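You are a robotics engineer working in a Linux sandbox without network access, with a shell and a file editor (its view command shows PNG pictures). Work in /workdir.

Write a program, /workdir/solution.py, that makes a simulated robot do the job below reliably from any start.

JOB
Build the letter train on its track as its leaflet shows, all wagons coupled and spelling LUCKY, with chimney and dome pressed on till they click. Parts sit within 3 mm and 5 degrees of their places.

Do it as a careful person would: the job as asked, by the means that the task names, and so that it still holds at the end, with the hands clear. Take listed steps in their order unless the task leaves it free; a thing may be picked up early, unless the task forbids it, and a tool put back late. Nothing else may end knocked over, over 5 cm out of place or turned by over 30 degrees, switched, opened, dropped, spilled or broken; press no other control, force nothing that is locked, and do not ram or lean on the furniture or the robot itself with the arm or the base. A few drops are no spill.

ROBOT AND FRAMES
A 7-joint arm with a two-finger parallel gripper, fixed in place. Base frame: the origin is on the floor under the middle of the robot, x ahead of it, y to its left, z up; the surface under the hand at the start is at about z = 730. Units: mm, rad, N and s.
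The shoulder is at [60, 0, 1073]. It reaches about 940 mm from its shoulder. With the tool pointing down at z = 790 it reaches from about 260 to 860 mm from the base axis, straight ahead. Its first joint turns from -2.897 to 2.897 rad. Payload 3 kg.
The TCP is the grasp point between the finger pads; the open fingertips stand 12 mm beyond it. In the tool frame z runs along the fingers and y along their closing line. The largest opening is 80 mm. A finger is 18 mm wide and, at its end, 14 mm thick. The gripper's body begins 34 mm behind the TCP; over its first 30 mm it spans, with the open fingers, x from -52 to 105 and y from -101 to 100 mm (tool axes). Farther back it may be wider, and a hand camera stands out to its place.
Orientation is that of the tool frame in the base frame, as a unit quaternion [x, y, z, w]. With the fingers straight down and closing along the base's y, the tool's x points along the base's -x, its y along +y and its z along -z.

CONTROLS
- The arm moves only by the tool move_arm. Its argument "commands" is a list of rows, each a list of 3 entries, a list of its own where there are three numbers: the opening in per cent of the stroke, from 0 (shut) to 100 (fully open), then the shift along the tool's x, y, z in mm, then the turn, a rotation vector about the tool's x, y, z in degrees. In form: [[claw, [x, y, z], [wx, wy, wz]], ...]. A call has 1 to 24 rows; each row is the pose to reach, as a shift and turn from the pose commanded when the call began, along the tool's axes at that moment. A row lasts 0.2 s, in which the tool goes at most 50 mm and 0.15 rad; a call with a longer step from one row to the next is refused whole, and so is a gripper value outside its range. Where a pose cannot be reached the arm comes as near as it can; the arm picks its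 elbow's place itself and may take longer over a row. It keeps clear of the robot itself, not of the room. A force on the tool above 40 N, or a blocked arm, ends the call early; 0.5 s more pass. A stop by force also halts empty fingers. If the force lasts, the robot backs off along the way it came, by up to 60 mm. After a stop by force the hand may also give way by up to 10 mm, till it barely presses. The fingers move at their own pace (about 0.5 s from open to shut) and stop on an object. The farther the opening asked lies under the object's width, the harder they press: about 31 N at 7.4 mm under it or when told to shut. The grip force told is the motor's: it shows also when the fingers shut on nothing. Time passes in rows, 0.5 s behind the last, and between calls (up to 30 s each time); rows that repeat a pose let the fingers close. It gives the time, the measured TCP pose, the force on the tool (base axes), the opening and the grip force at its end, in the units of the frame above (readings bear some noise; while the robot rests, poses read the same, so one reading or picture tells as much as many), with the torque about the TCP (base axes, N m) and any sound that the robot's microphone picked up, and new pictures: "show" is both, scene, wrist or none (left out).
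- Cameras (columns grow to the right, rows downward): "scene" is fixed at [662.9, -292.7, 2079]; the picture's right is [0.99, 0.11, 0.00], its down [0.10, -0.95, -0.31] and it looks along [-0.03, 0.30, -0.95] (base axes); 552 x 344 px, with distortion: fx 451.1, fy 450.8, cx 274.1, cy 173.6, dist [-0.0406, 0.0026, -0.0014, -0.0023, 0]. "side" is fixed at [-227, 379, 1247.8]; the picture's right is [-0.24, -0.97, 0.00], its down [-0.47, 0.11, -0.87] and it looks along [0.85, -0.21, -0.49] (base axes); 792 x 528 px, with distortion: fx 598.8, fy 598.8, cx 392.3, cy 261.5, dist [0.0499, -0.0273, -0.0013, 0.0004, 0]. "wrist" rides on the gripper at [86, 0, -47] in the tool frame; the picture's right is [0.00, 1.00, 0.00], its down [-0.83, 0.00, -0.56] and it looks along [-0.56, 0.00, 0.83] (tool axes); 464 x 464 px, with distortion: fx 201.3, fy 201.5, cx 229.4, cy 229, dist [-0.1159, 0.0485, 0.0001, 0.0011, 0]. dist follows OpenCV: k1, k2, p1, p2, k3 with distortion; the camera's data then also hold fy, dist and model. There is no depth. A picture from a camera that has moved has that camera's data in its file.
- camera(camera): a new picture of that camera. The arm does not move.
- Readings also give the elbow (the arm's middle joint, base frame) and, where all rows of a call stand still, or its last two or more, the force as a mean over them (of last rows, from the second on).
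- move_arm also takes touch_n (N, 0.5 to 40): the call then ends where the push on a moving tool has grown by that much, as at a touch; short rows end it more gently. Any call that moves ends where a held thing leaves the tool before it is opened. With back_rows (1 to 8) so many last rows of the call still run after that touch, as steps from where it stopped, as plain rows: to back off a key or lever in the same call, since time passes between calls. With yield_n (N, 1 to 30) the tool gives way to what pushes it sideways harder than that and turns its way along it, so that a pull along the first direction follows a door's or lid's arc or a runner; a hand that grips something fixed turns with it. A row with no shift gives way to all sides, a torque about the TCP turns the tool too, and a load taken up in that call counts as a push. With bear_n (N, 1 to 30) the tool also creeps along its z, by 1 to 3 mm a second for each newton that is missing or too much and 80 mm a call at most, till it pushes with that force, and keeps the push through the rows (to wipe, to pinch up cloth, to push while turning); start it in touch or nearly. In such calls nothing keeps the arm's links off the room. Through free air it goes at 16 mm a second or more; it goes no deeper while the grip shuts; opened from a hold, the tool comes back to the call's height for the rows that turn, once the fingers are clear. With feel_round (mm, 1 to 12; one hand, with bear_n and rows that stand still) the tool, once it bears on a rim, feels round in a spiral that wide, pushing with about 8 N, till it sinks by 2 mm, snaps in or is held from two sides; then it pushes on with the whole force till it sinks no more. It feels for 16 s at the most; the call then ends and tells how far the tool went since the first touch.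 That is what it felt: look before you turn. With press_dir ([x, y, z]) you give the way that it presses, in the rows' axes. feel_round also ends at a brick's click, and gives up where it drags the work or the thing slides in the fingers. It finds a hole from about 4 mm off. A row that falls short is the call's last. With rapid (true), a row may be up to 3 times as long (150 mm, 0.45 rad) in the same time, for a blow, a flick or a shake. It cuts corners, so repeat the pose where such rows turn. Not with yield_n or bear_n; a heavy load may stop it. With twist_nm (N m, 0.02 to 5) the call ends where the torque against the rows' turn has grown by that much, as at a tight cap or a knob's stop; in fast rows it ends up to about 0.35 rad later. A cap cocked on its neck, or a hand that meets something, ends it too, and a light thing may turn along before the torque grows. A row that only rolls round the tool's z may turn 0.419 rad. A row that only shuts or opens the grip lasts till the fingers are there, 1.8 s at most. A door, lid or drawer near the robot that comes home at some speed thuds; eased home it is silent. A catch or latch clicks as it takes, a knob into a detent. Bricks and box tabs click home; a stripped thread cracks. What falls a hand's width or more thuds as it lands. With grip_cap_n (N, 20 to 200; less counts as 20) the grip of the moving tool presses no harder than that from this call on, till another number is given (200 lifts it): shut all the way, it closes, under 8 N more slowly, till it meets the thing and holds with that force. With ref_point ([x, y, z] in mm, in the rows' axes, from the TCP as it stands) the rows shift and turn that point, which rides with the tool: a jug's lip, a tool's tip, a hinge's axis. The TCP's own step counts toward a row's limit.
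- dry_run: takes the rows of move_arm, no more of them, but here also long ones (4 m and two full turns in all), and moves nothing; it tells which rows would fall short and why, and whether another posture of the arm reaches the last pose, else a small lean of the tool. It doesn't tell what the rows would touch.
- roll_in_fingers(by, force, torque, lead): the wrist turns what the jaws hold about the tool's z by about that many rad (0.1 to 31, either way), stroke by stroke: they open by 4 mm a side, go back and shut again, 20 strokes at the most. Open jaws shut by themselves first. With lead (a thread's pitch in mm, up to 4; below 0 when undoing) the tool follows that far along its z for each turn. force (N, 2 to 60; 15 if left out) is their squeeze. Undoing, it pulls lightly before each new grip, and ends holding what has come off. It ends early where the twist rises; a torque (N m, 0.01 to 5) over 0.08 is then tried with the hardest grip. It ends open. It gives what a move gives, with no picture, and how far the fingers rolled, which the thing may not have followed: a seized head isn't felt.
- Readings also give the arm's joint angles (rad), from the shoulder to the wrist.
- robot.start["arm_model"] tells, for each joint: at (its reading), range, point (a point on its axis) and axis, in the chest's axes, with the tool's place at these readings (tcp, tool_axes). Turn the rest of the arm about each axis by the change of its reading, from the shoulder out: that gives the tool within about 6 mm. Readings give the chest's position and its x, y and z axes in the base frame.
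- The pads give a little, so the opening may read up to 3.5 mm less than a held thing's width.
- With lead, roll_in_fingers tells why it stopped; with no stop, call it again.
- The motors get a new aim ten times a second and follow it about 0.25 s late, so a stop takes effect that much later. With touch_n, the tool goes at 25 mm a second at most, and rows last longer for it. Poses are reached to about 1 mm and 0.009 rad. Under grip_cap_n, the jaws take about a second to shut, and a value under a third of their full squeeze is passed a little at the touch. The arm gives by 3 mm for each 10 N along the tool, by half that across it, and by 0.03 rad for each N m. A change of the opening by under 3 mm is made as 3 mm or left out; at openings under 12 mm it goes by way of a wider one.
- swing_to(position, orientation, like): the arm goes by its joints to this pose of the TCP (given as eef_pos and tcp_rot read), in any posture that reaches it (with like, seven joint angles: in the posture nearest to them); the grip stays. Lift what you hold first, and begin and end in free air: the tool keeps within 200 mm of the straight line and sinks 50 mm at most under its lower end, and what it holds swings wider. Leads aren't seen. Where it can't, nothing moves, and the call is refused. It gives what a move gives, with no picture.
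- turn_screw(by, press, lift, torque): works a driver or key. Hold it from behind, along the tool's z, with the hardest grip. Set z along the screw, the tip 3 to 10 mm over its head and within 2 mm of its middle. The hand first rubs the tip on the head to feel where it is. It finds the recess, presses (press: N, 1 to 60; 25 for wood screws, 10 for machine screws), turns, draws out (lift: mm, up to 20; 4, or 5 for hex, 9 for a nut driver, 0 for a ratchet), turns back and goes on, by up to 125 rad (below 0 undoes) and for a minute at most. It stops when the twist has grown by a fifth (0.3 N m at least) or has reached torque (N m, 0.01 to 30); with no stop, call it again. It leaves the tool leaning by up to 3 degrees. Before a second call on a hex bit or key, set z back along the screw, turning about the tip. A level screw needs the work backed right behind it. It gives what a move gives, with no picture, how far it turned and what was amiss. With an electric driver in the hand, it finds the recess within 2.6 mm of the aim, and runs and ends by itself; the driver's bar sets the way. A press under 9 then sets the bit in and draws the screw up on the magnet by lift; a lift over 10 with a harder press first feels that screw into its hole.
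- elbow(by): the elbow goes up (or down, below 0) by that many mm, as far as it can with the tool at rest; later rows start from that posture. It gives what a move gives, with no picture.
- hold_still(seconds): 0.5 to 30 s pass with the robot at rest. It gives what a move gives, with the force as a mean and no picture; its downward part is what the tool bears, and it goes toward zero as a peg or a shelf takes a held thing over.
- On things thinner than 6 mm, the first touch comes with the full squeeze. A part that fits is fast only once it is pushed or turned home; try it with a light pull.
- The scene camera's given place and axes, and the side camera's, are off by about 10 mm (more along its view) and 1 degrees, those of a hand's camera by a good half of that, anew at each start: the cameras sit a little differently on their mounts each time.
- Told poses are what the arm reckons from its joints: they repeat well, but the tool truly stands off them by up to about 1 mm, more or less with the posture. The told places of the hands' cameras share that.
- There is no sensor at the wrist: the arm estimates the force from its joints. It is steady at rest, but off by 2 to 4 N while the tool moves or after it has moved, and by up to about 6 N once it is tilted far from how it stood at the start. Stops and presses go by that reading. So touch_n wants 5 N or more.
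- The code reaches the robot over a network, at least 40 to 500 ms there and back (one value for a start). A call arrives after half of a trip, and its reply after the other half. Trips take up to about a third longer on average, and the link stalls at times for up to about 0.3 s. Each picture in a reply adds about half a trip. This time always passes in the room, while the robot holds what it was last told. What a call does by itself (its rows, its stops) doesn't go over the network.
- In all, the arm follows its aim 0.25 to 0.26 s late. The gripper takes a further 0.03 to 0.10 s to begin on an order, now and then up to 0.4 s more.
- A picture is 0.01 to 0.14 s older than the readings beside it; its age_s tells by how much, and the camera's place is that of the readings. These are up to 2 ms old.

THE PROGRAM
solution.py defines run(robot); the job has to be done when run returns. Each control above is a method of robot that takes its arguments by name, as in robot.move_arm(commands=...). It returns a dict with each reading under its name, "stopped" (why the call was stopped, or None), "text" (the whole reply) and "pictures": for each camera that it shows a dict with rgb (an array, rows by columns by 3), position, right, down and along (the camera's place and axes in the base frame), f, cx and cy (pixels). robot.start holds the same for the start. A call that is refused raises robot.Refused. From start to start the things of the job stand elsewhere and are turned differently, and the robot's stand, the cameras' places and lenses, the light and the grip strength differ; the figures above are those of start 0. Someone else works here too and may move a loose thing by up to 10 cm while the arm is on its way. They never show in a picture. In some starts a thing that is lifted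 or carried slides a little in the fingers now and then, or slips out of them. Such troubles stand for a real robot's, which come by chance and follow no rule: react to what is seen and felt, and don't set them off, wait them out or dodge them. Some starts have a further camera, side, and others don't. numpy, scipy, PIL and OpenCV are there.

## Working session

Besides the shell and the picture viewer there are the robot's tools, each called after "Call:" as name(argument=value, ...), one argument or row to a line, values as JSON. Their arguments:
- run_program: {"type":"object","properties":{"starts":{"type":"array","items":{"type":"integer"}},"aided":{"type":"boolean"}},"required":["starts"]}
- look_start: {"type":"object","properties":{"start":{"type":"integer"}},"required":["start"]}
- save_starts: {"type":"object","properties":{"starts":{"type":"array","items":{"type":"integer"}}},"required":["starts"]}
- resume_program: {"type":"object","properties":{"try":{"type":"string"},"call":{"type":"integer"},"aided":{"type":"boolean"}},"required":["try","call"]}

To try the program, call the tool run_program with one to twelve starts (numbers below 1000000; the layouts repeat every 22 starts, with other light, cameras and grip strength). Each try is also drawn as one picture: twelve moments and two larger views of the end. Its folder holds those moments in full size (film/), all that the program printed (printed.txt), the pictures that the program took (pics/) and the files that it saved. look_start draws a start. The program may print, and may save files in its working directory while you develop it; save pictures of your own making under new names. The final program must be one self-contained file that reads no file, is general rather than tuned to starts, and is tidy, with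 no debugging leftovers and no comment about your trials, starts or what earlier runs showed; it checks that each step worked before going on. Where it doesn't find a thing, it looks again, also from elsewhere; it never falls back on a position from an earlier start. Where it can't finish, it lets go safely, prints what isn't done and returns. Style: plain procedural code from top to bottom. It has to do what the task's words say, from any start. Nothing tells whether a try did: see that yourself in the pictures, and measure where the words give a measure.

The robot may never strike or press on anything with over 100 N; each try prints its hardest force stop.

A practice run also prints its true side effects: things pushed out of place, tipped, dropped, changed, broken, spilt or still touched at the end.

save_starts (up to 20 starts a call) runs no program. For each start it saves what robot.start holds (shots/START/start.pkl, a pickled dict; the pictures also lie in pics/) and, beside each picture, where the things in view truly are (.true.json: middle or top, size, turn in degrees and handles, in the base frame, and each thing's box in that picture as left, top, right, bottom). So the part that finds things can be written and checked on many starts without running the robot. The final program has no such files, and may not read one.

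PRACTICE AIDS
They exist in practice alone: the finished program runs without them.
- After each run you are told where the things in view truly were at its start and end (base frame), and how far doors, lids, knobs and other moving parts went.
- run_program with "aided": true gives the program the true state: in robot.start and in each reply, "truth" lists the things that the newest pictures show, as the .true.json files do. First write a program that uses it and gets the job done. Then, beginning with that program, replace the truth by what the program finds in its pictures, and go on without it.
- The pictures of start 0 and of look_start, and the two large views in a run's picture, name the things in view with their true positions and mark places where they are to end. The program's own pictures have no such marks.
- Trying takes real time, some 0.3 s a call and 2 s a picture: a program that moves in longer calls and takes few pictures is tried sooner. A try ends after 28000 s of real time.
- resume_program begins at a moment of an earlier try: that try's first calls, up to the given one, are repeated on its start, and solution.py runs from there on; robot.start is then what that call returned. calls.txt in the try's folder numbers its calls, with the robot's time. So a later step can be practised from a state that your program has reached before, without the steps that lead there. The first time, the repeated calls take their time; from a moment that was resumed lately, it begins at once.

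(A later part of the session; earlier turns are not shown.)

```bash
cd /workdir; cat src/d_arm.py src/e_look.py
```

```text
# ---------------------------------------------------------------- the arm and the room it has

MAP_CORNER, MAP_CELL, MAP_SIZE = np.array([-1000., -1200.]), 1.25, 1920


def make_arm(start):
    model = start["arm_model"]
    chest = frame(start["chest position"], np.array(start["chest axes"]).T)
    points = apply(chest, model["point"])
    tool = chest @ frame(model["tcp"], Rotation.from_matrix(np.array(model["tool_axes"]).T).as_matrix())
    return Bag(at=np.array(model["at"]), limits=np.array(model["range"]).T, points=points, tool=tool,
               axes=unit(np.array(model["axis"]) @ chest[:3, :3].T), shoulder=points[0])


def forward(arm, joints):
    """For rows of joint angles: the tool's poses, how each joint would move it, and the wrist's centre."""
    link, points, axes = frame(np.zeros((len(joints), 3))), [], []
    for point, axis, change in zip(arm.points, arm.axes, (joints - arm.at).T):
        points.append(apply(link, point))
        axes.append(link[:, :3, :3] @ axis)
        swing = rotation_of(change[:, None] * axis)
        link = link @ frame(point - swing @ point, swing)
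    tools, points, axes = link @ arm.tool, np.stack(points, 1), np.stack(axes, 1)
    return tools, np.concatenate([np.cross(axes, tools[:, None, :3, 3] - points) / 300, axes], 2), points[:, 5]


def converge(arm, goals, joints):
    """Joint angles for a stack of tool poses, found from a guess; and a strain that is inf where there are none."""
    low, high = arm.limits
    damping = np.diag([1e-4, 1e-4, .1, 1e-4, .005, 1e-4, 1e-4])
    for _ in range(20):
        tools, rates, _ = forward(arm, joints)
        miss = np.c_[(goals[:, :3, 3] - tools[:, :3, 3]) / 300,
                     vector_of(goals[:, :3, :3] @ np.swapaxes(tools[:, :3, :3], 1, 2))]
        step = np.linalg.solve(rates @ np.swapaxes(rates, 1, 2) + damping, rates @ miss[..., None])[..., 0]
        joints = joints + step / np.maximum(np.abs(step).max(1, keepdims=True) / .5, 1)
        joints[:, 3] = np.maximum(joints[:, 3], .62)
    joints[:, 6] = (joints[:, 6] - low[6]) % (2 * np.pi) + low[6]
    spare = np.minimum(joints - low, high - joints).min(1)
    strain = (4 * np.maximum(1 - joints[:, 3], 0) + 4 * np.maximum(.4 - spare, 0) + 1.5 * np.abs(joints[:, 2])
              + .3 * np.abs(joints[:, 4]) + 2 * np.maximum(.3 - np.abs(joints[:, 5]), 0))
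    return joints, np.where((length(miss) < .003) & (spare > .1), strain, np.inf)


def solve_joints(arm, goals):
    """Elbow-up joint angles for a stack of tool poses, and their strain."""
    wrists = goals[:, :3, 3] - 207 * goals[:, :3, 2] - arm.shoulder
    bearing = np.arctan2(wrists[:, 1], wrists[:, 0])
    local = rotation_of(-bearing[:, None] * Z) @ goals[:, :3, :3]
    spin = np.arctan2(local[:, 1, 0] + local[:, 0, 1], local[:, 1, 1] - local[:, 0, 0])
    roll = np.arctan2(local[:, 1, 2], -local[:, :, 2] @ unit((1, 0, .55)))
    guess = np.tile([0, .4, 0, 1.7, 0, 1.04, 0], (len(goals), 1))
    guess[:, 0], guess[:, 6] = bearing, spin
    joints, strain = converge(arm, goals, guess)
    again = np.flatnonzero((strain > 1) & (goals[:, 2, 2] > -.94))
    guess[:, 4], guess[:, 5], guess[:, 6] = roll, .6, spin - .8 * roll
    other, other_strain = converge(arm, goals[again], guess[again])
    better = other_strain < strain[again]
    joints[again[better]], strain[again[better]] = other[better], other_strain[better]
    return joints, strain


def hand_solids(opening, margin=0.0):
    """Both fingers and the gripper's body in the tool frame."""
    solids = []
    for side in (-1, 1):
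        def section(inner, outer, half, z):
            return rect(-half - margin, half + margin, side * (opening / 2 + inner - margin),
                        side * (opening / 2 + outer + margin), z)
        solids += [loft([section(0, 14, 9, 12), section(0, 14, 9, -6)]),
                   loft([section(5, 15, 9, -6), section(12, 27, 10.5, -24)]),
                   loft([section(5, 27, 10.5, -24), section(5, 27, 10.5, -34)])]
    return solids + [box(-19 - margin, 19 + margin, -103 - margin, 103 + margin, -130, -34 + margin)]


def make_hand():
    """Points on one finger, and on all that rides above the fingers."""
    z, across, deep = grid((12, 9, 5, 1, -3, -6, -10, -15, -20, -24, -34), np.linspace(-1, 1, 5), np.linspace(0, 1, 4)).T
    half, inner, outer = (np.interp(z, (-24, -7, -6), sizes) for sizes in ((10.5, 9, 9), (12, 5, 0), (27, 15, 14)))
    finger = np.c_[across * half, inner + deep * (outer - inner), z]
    body = join("pale", hand_solids(0, 3)[6:] + [
        box(-56, -20, -20, 20, -88, -40), box(20, 70, -12, 12, -105, -60), box(68, 110, -22, 22, -90, -34),
        lathe((0, 0, 0), Z, [(-290, 55), (-100, 50)])])
    near, far = sample_skin(body, 7).points, sample_skin(body, 18).points
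    return Bag(finger=finger, body=np.vstack([near[near[:, 2] > -62], far[far[:, 2] <= -62]]))


def hand_points(cell, opening):
    finger = cell.hand.finger + Y * opening / 2
    return np.vstack([finger, finger * (1, -1, 1), cell.hand.body])


def map_cells(points):
    cells = np.clip(((points[..., :2] - MAP_CORNER) / MAP_CELL).astype(int), 0, MAP_SIZE - 1)
    return cells[..., 0], cells[..., 1]


def map_heights(cell, margin, without=()):
    """The height of whatever stands within margin of each place."""
    heights = np.full((MAP_SIZE, MAP_SIZE), cell.table, np.float32)
    for thing in cell.things:
        if thing.pose is not None and thing is not cell.held and not any(thing is other for other in without):
            points = apply(thing.pose, thing.model.skin.points)
            np.maximum.at(heights, map_cells(points), points[:, 2].astype(np.float32))
    cv2.circle(heights, [int(index) for index in map_cells(cell.arm.shoulder)[::-1]], int(150 / MAP_CELL), 1300, -1)
    size = 2 * round(margin / MAP_CELL) + 1
    return cv2.dilate(heights, cv2.getStructuringElement(cv2.MORPH_ELLIPSE, (size, size)))


def headroom(heights, poses, points):
    """How far the lowest of the points stays above the map, for each of a stack of poses."""
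    rooms = [np.zeros(0)]
    for first in range(0, len(poses), 200):
        moved = apply(poses[first:first + 200], points)
        rooms.append((moved[..., 2] - heights[map_cells(moved)]).min(1))
    return np.concatenate(rooms)


def lose(thing):
    thing.last_seen, thing.pose, thing.seated = apply(thing.pose, thing.model.middle), None, False


def note(cell, reply):
    cell.reply, cell.joints, cell.width = reply, np.array(reply["joint angles"]), reply["width"]
    cell.tool = frame(reply["eef_pos"], Rotation.from_quat(reply["tcp_rot"]).as_matrix())
    if cell.held and cell.width < 4:
        lose(cell.held)
        cell.held = None
    if cell.held:
        cell.held.pose = cell.tool @ cell.in_hand


def follow(cell, poses, **options):
    """Moves the tool through the poses, one to a row. False if the move was cut short."""
    origin, held = cell.tool, cell.held
    for first in range(0, len(poses), 24):
        stretch = np.array(poses[first:first + 24])
        rows = [[cell.opening * 1.25, step[:3].tolist(), np.degrees(step[3:]).tolist()]
                for step in untwist(inverse(origin) @ stretch)]
        note(cell, cell.robot.move_arm(commands=rows, **options))
        origin = stretch[-1]
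        if cell.reply["stopped"] or cell.held is not held or gap(origin, cell.tool)[0] > 12:
            return False
    return True


def line(start, end, stride):
    """Poses at even steps on the straight way from start to end."""
    distance, angle = gap(start, end)
    count = int(max(distance / stride, angle / min(stride, 7))) + 1
    shares = np.arange(1, count + 1)[:, None] / count
    swing = vector_of(start[:3, :3].T @ end[:3, :3])
    return frame(start[:3, 3] + shares * (end[:3, 3] - start[:3, 3]), start[:3, :3] @ rotation_of(shares * swing))


def glide(cell, goal, stride=20, **options):
    return follow(cell, line(cell.tool, goal, stride), **options)


def set_opening(cell, opening):
    if opening != cell.opening:
        cell.opening = opening
        follow(cell, [cell.tool])


def thin_out(poses):
    """As few of the closely spaced poses as the length of a row allows."""
    kept = [poses[0]]
    for pose, following in zip(poses[1:], poses[2:]):
        distance, angle = gap(kept[-1], following)
        if distance > 42 or angle > 7.5:
            kept.append(pose)
    return kept[1:] + [poses[-1]]


def carried_points(cell):
    """Points on the hand and on what it holds, in the tool frame."""
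    load = [apply(cell.in_hand, cell.held.model.probes.points)] if cell.held else []
    return np.vstack([hand_points(cell, cell.width)] + load)


def route(cell, goal, joints):
    """Poses from here to goal: straight up, across as low as there is room, and straight down."""
    heights, points = map_heights(cell, 9), carried_points(cell)
    shares = np.linspace(0, 1, 8 + int(np.abs(joints - cell.joints) @ (50, 50, 50, 40, 25, 25, 20)))[:, None]
    way = forward(cell.arm, cell.joints + shares * (joints - cell.joints))[0]
    misses = untwist(inverse(way[[0, -1]]) @ (cell.tool, goal))
    way = way @ twist(misses[0] + shares * (misses[1] - misses[0]))
    inward = unit((cell.arm.shoulder - way[:, :3, 3]) * (1, 1, 0)) * np.sin(np.pi * shares)
    ways = [shifted(way, bow * inward) for bow in (0, 50, 110)]
    needs = [way[:, 2, 3] + 9 - headroom(heights, way, points) for way in ways]
    best = np.argmin([need.max() + 20 * bow for bow, need in enumerate(needs)])
    across, short = ways[best], needs[best] > way[:, 2, 3]
    if not short.any():
        return thin_out(across) + [goal]
    across[:, 2, 3] = np.maximum(across[:, 2, 3], needs[best][short].max())
    return [*line(cell.tool, across[0], 30), across[0], *thin_out(across), across[-1], *line(across[-1], goal, 30), goal]


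def turn_joints(cell, joints):
    """Takes the arm to these joint angles, in short swings. False if the robot finds no way."""
    for way in np.linspace(cell.joints, joints, 2 + int(np.abs(joints - cell.joints)[:4].max() / .8))[1:]:
        pose = forward(cell.arm, way[None])[0][0]
        try:
            note(cell, cell.robot.swing_to(position=pose[:3, 3].tolist(), like=way.tolist(),
                                           orientation=Rotation.from_matrix(pose[:3, :3]).as_quat().tolist()))
        except cell.robot.Refused:
            return False
    return True


def swing(cell, goal, joints):
    """Goes high up, and by the joints to above goal, so that the arm takes about that posture.

    If the forearm is caught behind the post on the robot's stand, it is raised and brought round on the inside.
    """
    glide(cell, shifted(cell.tool, Z * max(TABLE + 260 - cell.tool[2, 3], 1)))
    above = shifted(goal, Z * max(TABLE + 260 - goal[2, 3], 1))
    (end,), (strain,) = converge(cell.arm, above[None], joints[None])
    if np.isfinite(strain) and not turn_joints(cell, end) and cell.joints[1] < -.3 and not cell.held:
        pivot = frame(cell.arm.shoulder)
        follow(cell, pivot @ frame(rotation=turn(Z, np.arange(3, 22, 3))) @ inverse(pivot) @ cell.tool)
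        raised = np.r_[cell.joints[:3], 1.1, cell.joints[4:]]
        for way in (raised, np.r_[.6, -.6, 0, 1.3, 0, end[5:]], np.r_[.6, end[1:]], end):
            turn_joints(cell, way)


def travel(cell, goal, joints):
    """Takes the tool to goal, by way of a swing where the arm's posture is in the way. True if it gets there."""
    held = cell.held
    for attempt in range(2):
        if attempt or cell.joints[1] < 0:
            swing(cell, goal, joints)
        follow(cell, route(cell, goal, joints))
        if cell.held is not held or length(cell.reply["contact_force"]) > 20:
            return False
        if gap(cell.tool, goal)[0] < 5 and gap(cell.tool, goal)[1] < 2:
            return True
    return False


def settle(cell, goal, point, within, away=Z):
    """Brings a point that rides with the tool to within that distance of where goal puts it.

    The joints stick a little, so each correction comes in by the same small loop.
    """
    aside = unit(np.cross(Z, goal[:3, 3] - cell.arm.shoulder))
    loop = [shifted(goal, by * away + out * aside) for by, out in ((9, 2), (9, 2), (7, 0), (3.5, 0), (0, 0))]
    for _ in range(5):
        follow(cell, loop)
        if length(np.cross(apply(cell.tool, point) - apply(goal, point), away)) < within and gap(cell.tool, goal)[1] < .8:
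            break


# ---------------------------------------------------------------- looking

STATIONS = np.array([(-440, -150), (-235, -150), (-30, -150), (175, -150), (380, -150), (540, -120), (400, 20),
                     (130, 0), (-130, 0), (-400, 20), (-600, -150)])


def take_view(cell):
    view = make_view(cell.robot.camera(camera="wrist")["pictures"]["wrist"])
    view.width = cell.width
    return prepare(cell, view)


def inspect(cell, target, distance, count, earlier=()):
    """Pictures of a point from about that distance, from sides that differ as much as the arm allows."""
    bearing, rise, offset, scale = grid(np.arange(0, 360, 15), (35, 50, 65, 80), (6, 22, 38), (1, 1.4)).T
    lean = 90 - rise - offset
    rotations = turn(Z, bearing) @ turn(Y, 180 - lean)
    sights = rotations @ np.stack([-np.sin(np.radians(offset)), 0 * offset, np.cos(np.radians(offset))], 1)[..., None]
    sights = sights[..., 0]
    eyes = target - sights * distance * scale[:, None]
    poses = frame(eyes - rotations @ cell.lens[:3, 3], rotations)
    joints, strain = solve_joints(cell.arm, poses)
    heights = map_heights(cell, 10)
    way = target + np.linspace(.3, .7, 20)[:, None, None] * (eyes - target)
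    hidden = (way[..., 2] < heights[map_cells(way)] - 12).any(0)
    cost = strain + np.abs(lean) / 50 + np.abs(rise - 52) / 50 + 2 * (scale - 1) + 2 * hidden
    cost[headroom(heights, poses, carried_points(cell)) < 14] = np.inf
    used, views = [unit(target - view.told[:3, 3]) for view in earlier], []
    for _ in range(count + 3):
        if len(views) == count or not np.isfinite(cost).any():
            break
        alike = np.max([np.maximum(sights @ sight, .45) for sight in used], 0) if used else 0
        best = np.argmin(cost + 6 * alike + .25 * length(joints - cell.joints))
        cost[best] = np.inf
        if travel(cell, poses[best], joints[best]):
            views.append(take_view(cell))
            used.append(sights[best])
    return views


def parts_of(cell):
    return [thing for thing in cell.things if not thing.model.flat]


def middle_of(thing):
    return apply(thing.pose, thing.model.middle)


def is_sound(fit):
    return fit is not None and fit.edges > .45 and (fit.paint > .15 or fit.shown < .15 or fit.edges > .6)


def refit(cell, thing, views, firm=None, reaches=(5, 4, 3, 2, 2)):
    """A fit of a thing about where it is thought to be; None if the views don't show that place."""
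    model, others = thing.model, placed(cell, thing)
    views = facing(views, model, thing.pose, 6)
    if views:
        pose = refine(model, thing.pose, views, others, firm, reaches)
        return judge(model, pose, views, others, gather_evidence(views, model, others))


def update(cell, thing, views, firm=None):
    """Corrects a thing's pose from the views; False if they don't bear it out."""
    fit = refit(cell, thing, views, firm)
    if is_sound(fit):
        thing.pose = fit.pose
    return is_sound(fit)


def hold_of(thing):
    """How firmly a thing that others sit on is held to its known pose."""
    return stiffness((.3, 1, .4), (.1, .05, .15)) if thing.model.flat else stiffness((1.5, 1.5, .4), (.5, .5, 1.5))


def examine(cell, part, expected=False):
    """Takes close pictures of a part and finds anew how it lies. Gives the views, or None if the part is lost."""
    model, others, place = part.model, placed(cell, part), middle_of(part)
    set_opening(cell, 80)
    views = inspect(cell, place, 105 + model.radius, 3)
    fits = [refit(cell, part, views)]
    if not (expected and is_sound(fits[0]) and fits[0].edges > .6):
        fits.append(search_near(model, place, views, others, gather_evidence(views, model, others)))
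    fit = max(filter(None, fits), key=lambda fit: fit.merit, default=None)
    if not is_sound(fit):
        return lose(part)
    part.pose = fit.pose
    return views


def find_bench(cell):
    """The track's rough place, as a frame that has the robot on its -y side. None if no picture shows it."""
    span = np.arange(-900, 901, 40)
    guesses = level_poses(frame(Z * TABLE), span, span, np.arange(0, 360, 12))
    guesses = guesses[np.abs(length(guesses[:, :2, 3]) - 600) < 330]
    pictures = list(cell.robot.start["pictures"].values())
    for bearing in (40, -10, -60, 90, None):
        views = [make_view(picture) for picture in pictures]
        for view in views:
            view.hidden = np.zeros(view.image.shape[:2], bool)
            label_pixels(view, find_white([view]))
        pose, share = find_flat(cell.models["track"], views, guesses, [])
        if share > .13:
            return pose @ frame(rotation=turn(Z, 180 * (apply(inverse(pose), cell.arm.shoulder)[1] > 0)))
        if bearing is not None:
            lookout = frame(rotation=turn(Z, bearing)) @ frame((430, 0, 1150), turn(Y, 180) @ turn(Z, 180))
            travel(cell, lookout, solve_joints(cell.arm, lookout[None])[0][0])
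            pictures = [cell.robot.camera(camera=name)["pictures"][name] for name in ("scene", "wrist")]


def tour(cell, stations):
    """Pictures of these (x, y) of the bench."""
    return [view for x, y in stations for view in inspect(cell, apply(cell.bench, (x, y, 25)), 260, 3)]


def find_furniture(cell, views):
    """Finds the track, the two boards and the leaflet. False if one of them doesn't show."""
    def find(name, xs, ys, headings=np.arange(-18, 19, 6)):
        thing = named(cell, name)[0]
        model, others = thing.model, placed(cell, thing)
        pose, share = find_flat(model, views, level_poses(cell.bench, xs, ys, headings), others)
        thing.pose = refine(model, pose, facing(views, model, pose, 8), others, LEVEL, (8, 6, 4, 3))
        shares.append(share)
        return apply(inverse(cell.bench), thing.pose[:3, 3])[0]

    shares, xs, ys = [], np.arange(-600, 401, 25), np.arange(-300, -80, 25)
    find("track", np.arange(-140, 141, 20), np.arange(-120, 121, 20), (-12, 0, 12, 168, 180, 192))
    one = find("engine board", xs, ys)
    between = (one + find("engine board", xs[np.abs(xs - one) > 340], ys)) / 2
    find("engine board", between - np.arange(150, 301, 25), ys)
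    find("letter board", between + np.arange(150, 301, 25), ys)
    find("leaflet", np.arange(-300, 301, 25), np.arange(20, 260, 20))
    return min(shares[:-1]) > .08 and shares[-1] > .02


def take_stock(cell, views):
    """Drops the poses that the views speak against, and searches them for every part that is missing."""
    for part in parts_of(cell):
        if part.pose is not None and part is not cell.held:
            fit = refit(cell, part, views)
            if fit and fit.shown > .3 and fit.paint < 0 and fit.edges < .45:
                lose(part)
    for part in parts_of(cell):
        if part.pose is None:
            fit = search(cell, part, views)
            if fit and fit.edges > .2 and fit.merit > 0:
                part.pose, part.doubtful = fit.pose, fit.edges < .55 or fit.paint < .3
    for part in parts_of(cell):
        if part.pose is not None and part.doubtful:
            part.doubtful = False
            examine(cell, part)


def survey(cell):
    """Finds all things, and learns how the hand camera sits. False if the track can't be found."""
    cell.bench = find_bench(cell)
    if cell.bench is None:
        return False
    things = cell.things
    cell.things = [Bag(model=cell.models["leaflet"], pose=cell.bench @ frame((x, 60, 0))) for x in (-200, 200)]
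    cell.things += [Bag(model=join_slab(), pose=cell.bench @ frame((x, y, 0))) for x, y in grid((-400, 0, 400), [-150])]
    views = tour(cell, STATIONS[:5])
    cell.things = things
    cell.white, cell.mount = find_white(views), mount_from_pads(cell, views)
    if not find_furniture(cell, [prepare(cell, view) for view in views]):
        return False
    refine_mount(cell, views, (5, 4, 3, 3, 2, 2))
    take_stock(cell, [prepare(cell, view) for view in views])
    return True


def join_slab():
    return Bag(skin=Bag(points=grid(np.arange(-200, 200, 8), np.arange(-220, 220, 8), [80])), paint=None)


def look_for(cell, part):
    """Looks for a lost part: around where it was last seen, then all over the bench and beyond. True if found."""
    set_opening(cell, 80)
    stations = list(STATIONS)
    if part.last_seen is not None:
        last = apply(inverse(cell.bench), part.last_seen)[:2]
        stations = [last] + sorted(stations, key=lambda station: length(station - last))
    for station in stations:
        take_stock(cell, tour(cell, [station]))
        if part.pose is not None:
            return True
    return False


def named(cell, name):
    return [thing for thing in cell.things if thing.name == name]
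```

```bash
cd /workdir; cat src/f_plan.py src/g_work.py
```

```text
# ---------------------------------------------------------------- grips and plans

def sample_grips(model):
    """Tool poses on a part at which both pads hold it firmly, with the width held, the opening needed and a cost."""
    centre = model.middle * Z
    reach = 6 * int(length(model.corners - centre).max() / 6 + 3)
    span = np.arange(-reach, reach + 1)
    cells, pad = grid(span, span), grid(np.arange(-8, 9), np.arange(-8, 9))
    off_grooves = (np.abs(pad) > 2).all(1)
    x, z = grid(span[12:-12:3], span[12:-12:2]).T.astype(int) + reach
    ceiling = np.interp(span - span[x, None], (-21, -20, 23, 24, 64, 65), (-40, -34, -34, -60, -60, -34))
    found = []
    for closing in (Y,) if model.round else (Y, -Y, X, -X, Z, -Z):
        along = Y if closing[2] else -Z
        down = np.c_[np.cross(closing, along), closing, along]
        origins = centre + cells @ down[:, ::2].T
        faces = np.array([100 - cast(model, origins + 100 * way, -way)[0].clip(0, 200) for way in (closing, -closing)])
        for pitch in turn(Y, np.arange(0, 360, 15)):
            source = np.clip(np.round(cells @ pitch[::2, ::2].T) + reach, 0, 2 * reach).astype(int)
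            relief = faces[:, source @ (len(span), 1)].reshape(2, len(span), -1)
            inner, outer, shank, channel = (ndimage.maximum_filter(relief, (1, *size))
                                            for size in ((13, 13), (21, 21), (25, 29), (25, 1)))
            top, nearest = inner[:, x, z], np.where(relief[0] > -99, span, 999).min(1)
            channel = np.maximum.accumulate(channel, 2)[:, x, z + 11]
            opening = top.sum(0) + 2 * (channel - top).max(0) + 9
            fits = ((outer[:, x, z] - top < .9) & (shank[:, x, np.maximum(z - 23, 0)] - top < 3.5)).all(0)
            fits &= (top.sum(0) > 8) & (opening < 79) & (nearest - span[z, None] > ceiling).all(1)
            under = relief[:, x[fits, None] + pad[:, 0].astype(int), z[fits, None] + pad[:, 1].astype(int)]
            touch = (under > top[:, fits, None] - .4).all(0)
            share = touch / np.maximum(touch.sum(1, keepdims=True), 1)
            middle = share @ pad
            spread = np.einsum("nk,ki,kj->nij", share, pad, pad) - middle[:, :, None] * middle[:, None]
            narrow, wide = np.sqrt(np.abs(np.linalg.eigvalsh(spread)) + 1e-6).T
            local = np.c_[span[x], (top[0] - top[1]) / 2, span[z]][fits]
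            contact = centre + (local + np.insert(middle, 1, 0, 1)) @ (down @ pitch).T
            cost = 4 / wide + 2 / (narrow + 1) + length(middle) / 5 + length(contact[:, :2]) / 12 + contact[:, 2] / 60
            poses = frame(centre + (local - 3 * Z) @ (down @ pitch).T, down @ pitch)
            cost[~(touch & off_grooves).any(1)] = np.inf
            good = np.argsort(cost)[:(cost < min(cost.min(initial=9) + 2, 6.5)).sum()]
            good = good[wide[good] > 2.2][::1 + len(good) // 70]
            found.append((poses[good], top.sum(0)[fits][good], opening[fits][good], cost[good], 0 * good + len(found)))
    return Bag(**dict(zip(("poses", "widths", "openings", "costs", "kinds"), map(np.concatenate, zip(*found)))))


def some(grips, index):
    return Bag(**{key: values[index] for key, values in vars(grips).items()})


def sample_rests(model):
    """The ways in which a part lies still, as poses on the plane z = 0."""
    centre = np.average(model.skin.points, 0, model.skin.areas)
    tipped = turn(Z, np.arange(0, 360, 30)) @ turn(X, 14) @ -Z
    rests = np.zeros((0, 4, 4))
    for down in ConvexHull(model.corners).equations[:, :3]:
        rotation = Rotation.align_vectors(-Z, down)[0].as_matrix()
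        points = (model.corners - centre) @ rotation.T
        height = -points[:, 2].min()
        known = (rests[:, 2, :3] @ model.twins[:, :3, :3] @ -down > .95).any()
        square = np.abs(down).max() > .9 and down[2] < .5
        if square and not known and ((points @ tipped.T).max(0) > height - .05).all():
            rests = np.concatenate([rests, frame(Z * height - rotation @ centre, rotation)[None]])
    return steadied(model, rests)


def steadied(model, poses):
    """Spins a round part about its axis, so that its y is level."""
    spin = np.degrees(np.arctan2(poses[..., 2, 1], poses[..., 2, 0]))
    return poses @ frame(rotation=turn(Z, spin)) if model.round else poses


def finger_room(cell, heights, tools, openings, step):
    fingers = [tools @ frame(side * Y * openings[:, None] / 2, turn(Z, 90 - 90 * side)) for side in (1, -1)]
    return np.minimum(*(headroom(heights, finger, cell.hand.finger[::step]) for finger in fingers))


def hand_room(cell, heights, tools, openings, step=1):
    """How far the hand stays above the map in each pose; step thins out the points tested."""
    return np.minimum(finger_room(cell, heights, tools, openings, step), headroom(heights, tools, cell.hand.body[::step]))


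def rate_grips(cell, model, poses, grips, maps):
    """For each pose of a part and each grip: the best way for the arm to be there, and its cost (inf if none)."""
    tools = (steadied(model, poses)[:, None] @ model.twins)[:, None] @ grips.poses[:, None]
    shape, tools = tools.shape[:3], tools.reshape(-1, 4, 4)
    widths, openings = (np.broadcast_to(values[:, None], shape).ravel() for values in (grips.widths, grips.openings))
    lean = np.degrees(np.arccos(np.clip(-tools[:, 2, 2], -1, 1)))
    index = np.flatnonzero((lean < 77) & (np.abs(tools[:, 2, 1]) < .75))
    for back, spread, step in ((0, openings, 23), (0, widths, 1), (0, openings, 1), (15, openings, 3),
                               (35, openings, 3), (55, openings, 3)):
        index = index[hand_room(cell, maps.tight, tools[index] @ frame(-back * Z), spread[index], step) > 1.2]
    costs, joints = np.full(len(tools), np.inf), np.zeros((len(tools), 7))
    joints[index], strain = solve_joints(cell.arm, tools[index])
    index, strain = index[np.isfinite(strain)], strain[np.isfinite(strain)]
    room = hand_room(cell, maps.wide, tools[index], openings[index], 2)
    costs[index] = strain + (lean[index] / 40) ** 2 + np.clip(4 - room, 0, 6) / 4
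    wrists = forward(cell.arm, joints[index])[2]
    costs[index[wrists[:, 2] < maps.coarse[map_cells(wrists)] + 70]] = np.inf
    for tool in cell.shunned:
        distance, angle = gap(tools[index], tool)
        costs[index] += 4 * ((distance < 25) & (angle < 22))
    best = costs.reshape(shape).argmin(2) + np.arange(shape[0] * shape[1]).reshape(shape[:2]) * shape[2]
    return Bag(costs=costs[best], tools=tools[best], joints=joints[best])


def map_room(cell, without):
    tight, wide = map_heights(cell, 2, without), map_heights(cell, 6, without)
    return Bag(tight=tight, wide=wide, coarse=cv2.dilate(wide, np.ones((101, 101))))


def parking_places(cell, part):
    """Places on the boards at which a part could be put down for a while."""
    model, places = part.model, []
    around, beside = map_heights(cell, model.radius + 8, [part]), map_heights(cell, 26, [part])
    for board in (thing for thing in placed(cell) if thing.model.paint == BOARD):
        def free(heights, spot):
            return heights[map_cells(apply(board.pose, spot))] < board.pose[2, 3] + BOARD_TOP + 3

        half = board.model.high[0] - model.radius - 8
        spots = grid(np.linspace(-half, half, 9), [max(model.radius - 85, -60)], [BOARD_TOP])
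        spots = spots[free(around, spots)]
        for spot in spots[np.unique(np.linspace(0, len(spots) - 1, min(len(spots), 3)).astype(int))]:
            for rest in model.rests:
                headings = np.arange(0, 1 if model.round and rest[2, 2] > .9 else 360, 30)
                places += [Bag(base=board, offset=offset, entry=0) for offset in frame(spot, turn(Z, headings)) @ rest]
        for x, size in board.model.slots:
            if size == model.tenon and free(beside, (x, 51, BOARD_TOP)):
                places += [Bag(base=board, offset=offset, entry=10)
                           for offset in frame((x, 51, BOARD_TOP), turn(Z, np.array((0, 180))))]
    return places


def poses_of(places):
    return np.array([place.base.pose @ place.offset for place in places])


def rate_picks(cell, part, grips, maps, twists):
    """Like rate_grips for a part as it lies, but also for grips that turn it a little as the fingers close."""
    middle = apply(part.pose, part.model.middle)
    poses = frame(middle, turn(Z, np.array(twists))) @ frame(-middle) @ part.pose
    ways = []
    for degrees, pose in zip(twists, poses):
        wider = some(grips, slice(None))
        wider.openings = np.minimum(grips.openings + abs(degrees) * .8, 80)
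        way = some(rate_grips(cell, part.model, pose[None], wider, maps), 0)
        way.openings, way.twists = wider.openings, degrees + 0 * wider.openings
        if degrees:
            index = np.flatnonzero(np.isfinite(way.costs))
            x, y, z = np.moveaxis(apply(inverse(way.tools[index]) @ part.pose, part.model.probes.points), -1, 0)
            struck = ((np.abs(x) < 13) & (z < 15) & (np.abs(y) > way.openings[index, None] / 2 - 4)) | (z < -31)
            way.costs[index] += np.where(struck.any(1), np.inf, 2 + abs(degrees) / 8)
        ways.append(way)
    best = np.argmin([way.costs for way in ways], 0), np.arange(len(grips.costs))
    return Bag(**{key: np.array([vars(way)[key] for way in ways])[best] for key in vars(ways[0])})


def shortlist(cell, model, usable):
    """For each direction of the hand and each two situations, the best grip that would do in both."""
    grips, flat = model.grips, np.zeros((MAP_SIZE, MAP_SIZE), np.float32)
    usable = usable + [finger_room(cell, flat, rest @ twin @ grips.poses, grips.openings, 3) > 2
                       for rest in (*model.rests, np.eye(4)) for twin in model.twins[::12 if model.round else 1]]
    order, chosen = np.argsort(grips.costs), []
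    for first, second in combinations(usable, 2):
        both = order[(first & second)[order]]
        chosen.append(both[np.unique(grips.kinds[both], return_index=True)[1]])
    return np.unique(np.concatenate(chosen))


def plan_move(cell, part, seat, maps):
    """The first grip on a part's way to its seat, and the places at which it may be set down.

    Where one grip can't take it there, the way leads over the boards, where the part is gripped anew.
    Without a seat, the part is just put out of the way.
    """
    model, places = part.model, [seat] if seat else []
    grips = grips_of(model)
    pick = rate_picks(cell, part, grips, maps, (0,))
    onward = rate_grips(cell, model, poses_of(places), grips, maps).costs[0] if seat else grips.costs + np.inf
    remaining = np.zeros(len(places))
    if (pick.costs + grips.costs + onward).min() > 9:
        pick = rate_picks(cell, part, grips, maps, (0,) if model.round else (0, -15, 15, -30, 30))
        parkings = parking_places(cell, part)
        if parkings and np.isfinite(pick.costs).any():
            index = shortlist(cell, model, [np.isfinite(pick.costs), np.isfinite(onward)])
            there = rate_grips(cell, model, poses_of(parkings), some(grips, index), maps).costs
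            ahead = np.full(len(parkings), np.inf if seat else 0)
            for _ in range(4):
                onward[index] = np.minimum(onward[index], (there + ahead[:, None]).min(0))
                ahead = np.minimum(ahead, 3 + (there + (grips.costs + onward)[index]).min(1, initial=np.inf))
            places, remaining = places + parkings, np.r_[remaining, ahead]
    total = pick.costs + grips.costs + onward
    best = total.argmin()
    if np.isfinite(total[best]):
        return Bag(grip=some(grips, [best]), pick=some(pick, best), cost=total[best], places=places, remaining=remaining)


def choose_place(cell, part, plan, grip, maps):
    """The best of a plan's places for a part held in this grip, with the tool's pose and the joints for it."""
    ways = rate_grips(cell, part.model, poses_of(plan.places), grip, maps)
    best = (ways.costs[:, 0] + plan.remaining).argmin()
    if np.isfinite(ways.costs[best, 0]):
        place, way = plan.places[best], some(ways, (best, 0))
        offset = inverse(place.base.pose) @ way.tools @ inverse(grip.poses[0])
        return Bag(base=place.base, offset=offset, entry=place.entry, joints=way.joints, asked=place)


def grips_of(model):
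    if model.grips is None:
        model.grips, model.rests = sample_grips(model), sample_rests(model)
    return model.grips


# ---------------------------------------------------------------- picking and placing

def standoff(model, grip):
    """How far the tool must draw back from a grip till the fingertips are clear of the part."""
    return 24 - apply(inverse(grip), model.corners)[:, 2].min()


def see_in_hand(cell, view):
    """Finds how the held part sits between the fingers; False if the picture doesn't show it there."""
    part, lever = cell.held, adjoint(cell.in_hand)
    firm, loose = (lever.T @ stiffness(*errors) @ lever for errors in (((.8, .8, .8), (1, 2, 1)), ((4, .8, 4), (3, 12, 3))))
    fits = [refit(cell, part, [view], firm), refit(cell, part, [view], loose, (10, 8, 6, 4, 3, 2, 2))]
    if None in fits or max(fit.edges for fit in fits) < .55:
        model, others = part.model, placed(cell, part)
        evidence = gather_evidence([view], model, others)
        x, z, pitch = grid(np.arange(-12, 13, 3), np.arange(-6, 19, 3), np.arange(-60, 61, 10)).T
        poses = cell.tool @ frame(np.c_[x, 0 * x, z], turn(Y, pitch)) @ cell.in_hand
        for pose in distinct(model, poses[np.argsort(-rate(model, poses, evidence))[:100]], 6):
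            fits.append(judge(model, refine(model, pose, [view], others, loose), [view], others, evidence))
    fit = max(filter(None, fits), key=lambda fit: fit.merit * (1.05 if fit is fits[0] else 1), default=None)
    if is_sound(fit):
        part.pose, cell.in_hand = fit.pose, inverse(cell.tool) @ fit.pose
    return is_sound(fit)


def pick(cell, part, plan):
    """Grips a part as planned and lifts it a little. False if that didn't work, or the grip was only to turn it."""
    grip, tool = plan.grip.poses[0], plan.pick.tools
    back = frame(-Z * standoff(part.model, grip))
    if not travel(cell, tool @ back, plan.pick.joints):
        cell.shunned.append(tool)
        return False
    before = part.pose
    if not update(cell, part, [take_view(cell)], stiffness(1, 1)) or gap(before, part.pose)[0] > 5:
        return False
    tool = part.pose @ inverse(before) @ tool
    cell.opening = float(plan.pick.openings)
    settle(cell, tool @ back, -back[:3, 3], .5, -tool[:3, 2])
    arrived = glide(cell, tool, 4, touch_n=8)
    if arrived:
        set_opening(cell, 0)
    if not arrived or plan.pick.twists or abs(cell.width - plan.grip.widths[0]) > 5:
        cell.shunned.append(tool)
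        set_opening(cell, float(plan.pick.openings))
        glide(cell, tool @ back, 10)
        return False
    cell.in_hand = inverse(cell.tool) @ tool @ inverse(grip)
    cell.in_hand[1, 3] = inverse(grip)[1, 3]
    cell.held, part.seated = part, False
    glide(cell, shifted(cell.tool, Z * 25), 5)
    return cell.held is part


def let_go(cell, opening):
    """Opens the fingers and draws them back from the part."""
    back = standoff(cell.held.model, inverse(cell.in_hand))
    cell.held = None
    set_opening(cell, float(opening))
    glide(cell, cell.tool @ frame(-Z * back), 8)


def aim_at(place):
    """The pose that a part is to take; a wagon's ring has to meet the pin of the vehicle ahead."""
    pose, ahead = place.base.pose @ place.offset, getattr(place.asked, "ahead", None)
    if ahead is None:
        return pose
    pin = apply(inverse(pose) @ ahead.pose, (ahead.model.high[0] - 4.8, 0, 0))
    miss = (pin + 37 * X) * (1, 1, 0)
    return pose @ frame(miss - np.clip(miss, (-.5, -.2, 0), (.5, .2, 0)))


def lower_onto(cell, place):
    """Carries the held part over its place, lines it up by sight and lowers it. True once it is down."""
    part, ahead = cell.held, getattr(place.asked, "ahead", None)
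    if not travel(cell, shifted(aim_at(place) @ inverse(cell.in_hand), Z * (place.entry + 14)), place.joints):
        return False
    for offset in np.vstack([np.zeros((2, 3)), circle((0, 0, 0), Z, 1.1, 6)[[0, 2, 4, 1, 3, 5]]]):
        view, before = take_view(cell), cell.in_hand
        if not see_in_hand(cell, view) or gap(before, cell.in_hand)[0] > 4 or gap(before, cell.in_hand)[1] > 8:
            return False
        for guide in filter(None, (place.base, ahead)):
            if not update(cell, guide, [view], hold_of(guide)) and guide.model.paint != BOARD:
                cell.upset = True
                return False
        goal = aim_at(place)
        tool, point = goal @ frame(offset) @ inverse(cell.in_hand), cell.in_hand[:3, 3]
        settle(cell, shifted(tool, Z * (place.entry + 3)), point, .3)
        glide(cell, shifted(tool, Z * -.6), 1.5, touch_n=7)
        if cell.held is not part:
            return False
        if part.pose[2, 3] - goal[2, 3] < (2 if place.entry else 4):
            return True
        glide(cell, shifted(tool, Z * (place.entry + 10)), 5)
        if cell.held is not part:
            return False
    return False


def set_down_anywhere(cell):
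    """Lowers the held part onto the nearest free spot of a board, just as it is held, and lets go."""
    part = cell.held
    heights = map_heights(cell, part.model.radius + 10)
    spots = np.vstack([apply(board.pose, grid(np.arange(-120, 121, 20), (-40, -10, 20), [BOARD_TOP]))
                       for board in placed(cell) if board.model.paint == BOARD])
    tools = shifted(cell.tool, spots - middle_of(part))
    tools[:, 2, 3] += 20 - headroom(map_heights(cell, 5), tools, carried_points(cell))
    joints, strain = solve_joints(cell.arm, tools)
    costs = strain + heights[map_cells(spots)] + tools[:, 2, 3] + length(spots - middle_of(part)) / 100
    if np.isfinite(costs.min()):
        travel(cell, tools[costs.argmin()], joints[costs.argmin()])
    if cell.held:
        room = headroom(map_heights(cell, 2), cell.tool[None], carried_points(cell))[0]
        glide(cell, shifted(cell.tool, -Z * max(room + 1, 0)), 2, touch_n=6)
    if cell.held:
        let_go(cell, min(cell.width + 14, 80))


def move_part(cell, part, plan, maps):
    """Carries out a plan's first move. Gives the place at which the part was set down, or None."""
    if not pick(cell, part, plan):
        return None
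    grip = plan.grip
    for _ in range(3):
        if cell.held is None or not see_in_hand(cell, take_view(cell)):
            break
        distance, angle = gap(inverse(cell.in_hand), grip.poses[0])
        if distance > 2 or angle > 5:
            grip = some(grip, [0])
            grip.poses, grip.widths = inverse(cell.in_hand)[None], np.array([cell.width])
            grip.openings = np.minimum(grip.openings + max(cell.width - plan.grip.widths[0], 0), 80)
        place = choose_place(cell, part, plan, grip, maps)
        if place is None or cell.upset:
            break
        if lower_onto(cell, place):
            let_go(cell, grip.openings[0])
            return place.asked
    if cell.held:
        set_down_anywhere(cell)


def press_home(cell, part, seat):
    """Presses a part down its peg with the shut fingertips. True once it clicks."""
    bearing, lean, spin = grid(np.arange(0, 360, 30), (0, 12, 24, 36), np.arange(0, 360, 30)).T
    rotations = turn(Z, bearing) @ turn(Y, 180 - lean) @ turn(Z, spin)
    top = apply(seat.base.pose @ seat.offset, part.model.high * Z)
    tips = grid((-1, 1), (-1, 1), [1]) * (9, 14, 12)
    sunk = (rotations @ tips.T)[:, 2].min(1) - 12 * rotations[:, 2, 2]
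    tools = frame(top - rotations[:, :, 2] * 12 - Z * sunk[:, None] * .6, rotations)
    joints, strain = solve_joints(cell.arm, tools)
    costs = strain + lean / 8 + .1 * length(joints - cell.joints)
    costs[hand_room(cell, map_heights(cell, 4, [part]), tools, 0 * lean) < 4] = np.inf
    best = costs.argmin()
    if not np.isfinite(costs[best]) or not travel(cell, shifted(tools[best], Z * 25), joints[best]):
        return False
    tool = tools[best]
    set_opening(cell, 0)
    settle(cell, shifted(tool, Z * 8), Z * 12, .5)
    idle = np.array(cell.reply["contact_force"])
    glide(cell, shifted(tool, Z * -6), 2, touch_n=5)
    for _ in range(16):
        push = cell.reply["contact_force"] - idle
        if "click" in cell.reply["text"] or cell.reply["stopped"] and push[2] > 20 or push[2] > 33:
            break
        glide(cell, shifted(cell.tool, push * (.25, .25, 0) - 2.5 * Z), 4)
    clicked = "click" in cell.reply["text"]
    for _ in range(2):
        glide(cell, shifted(tool, Z * 25), 8)
    return clicked
```

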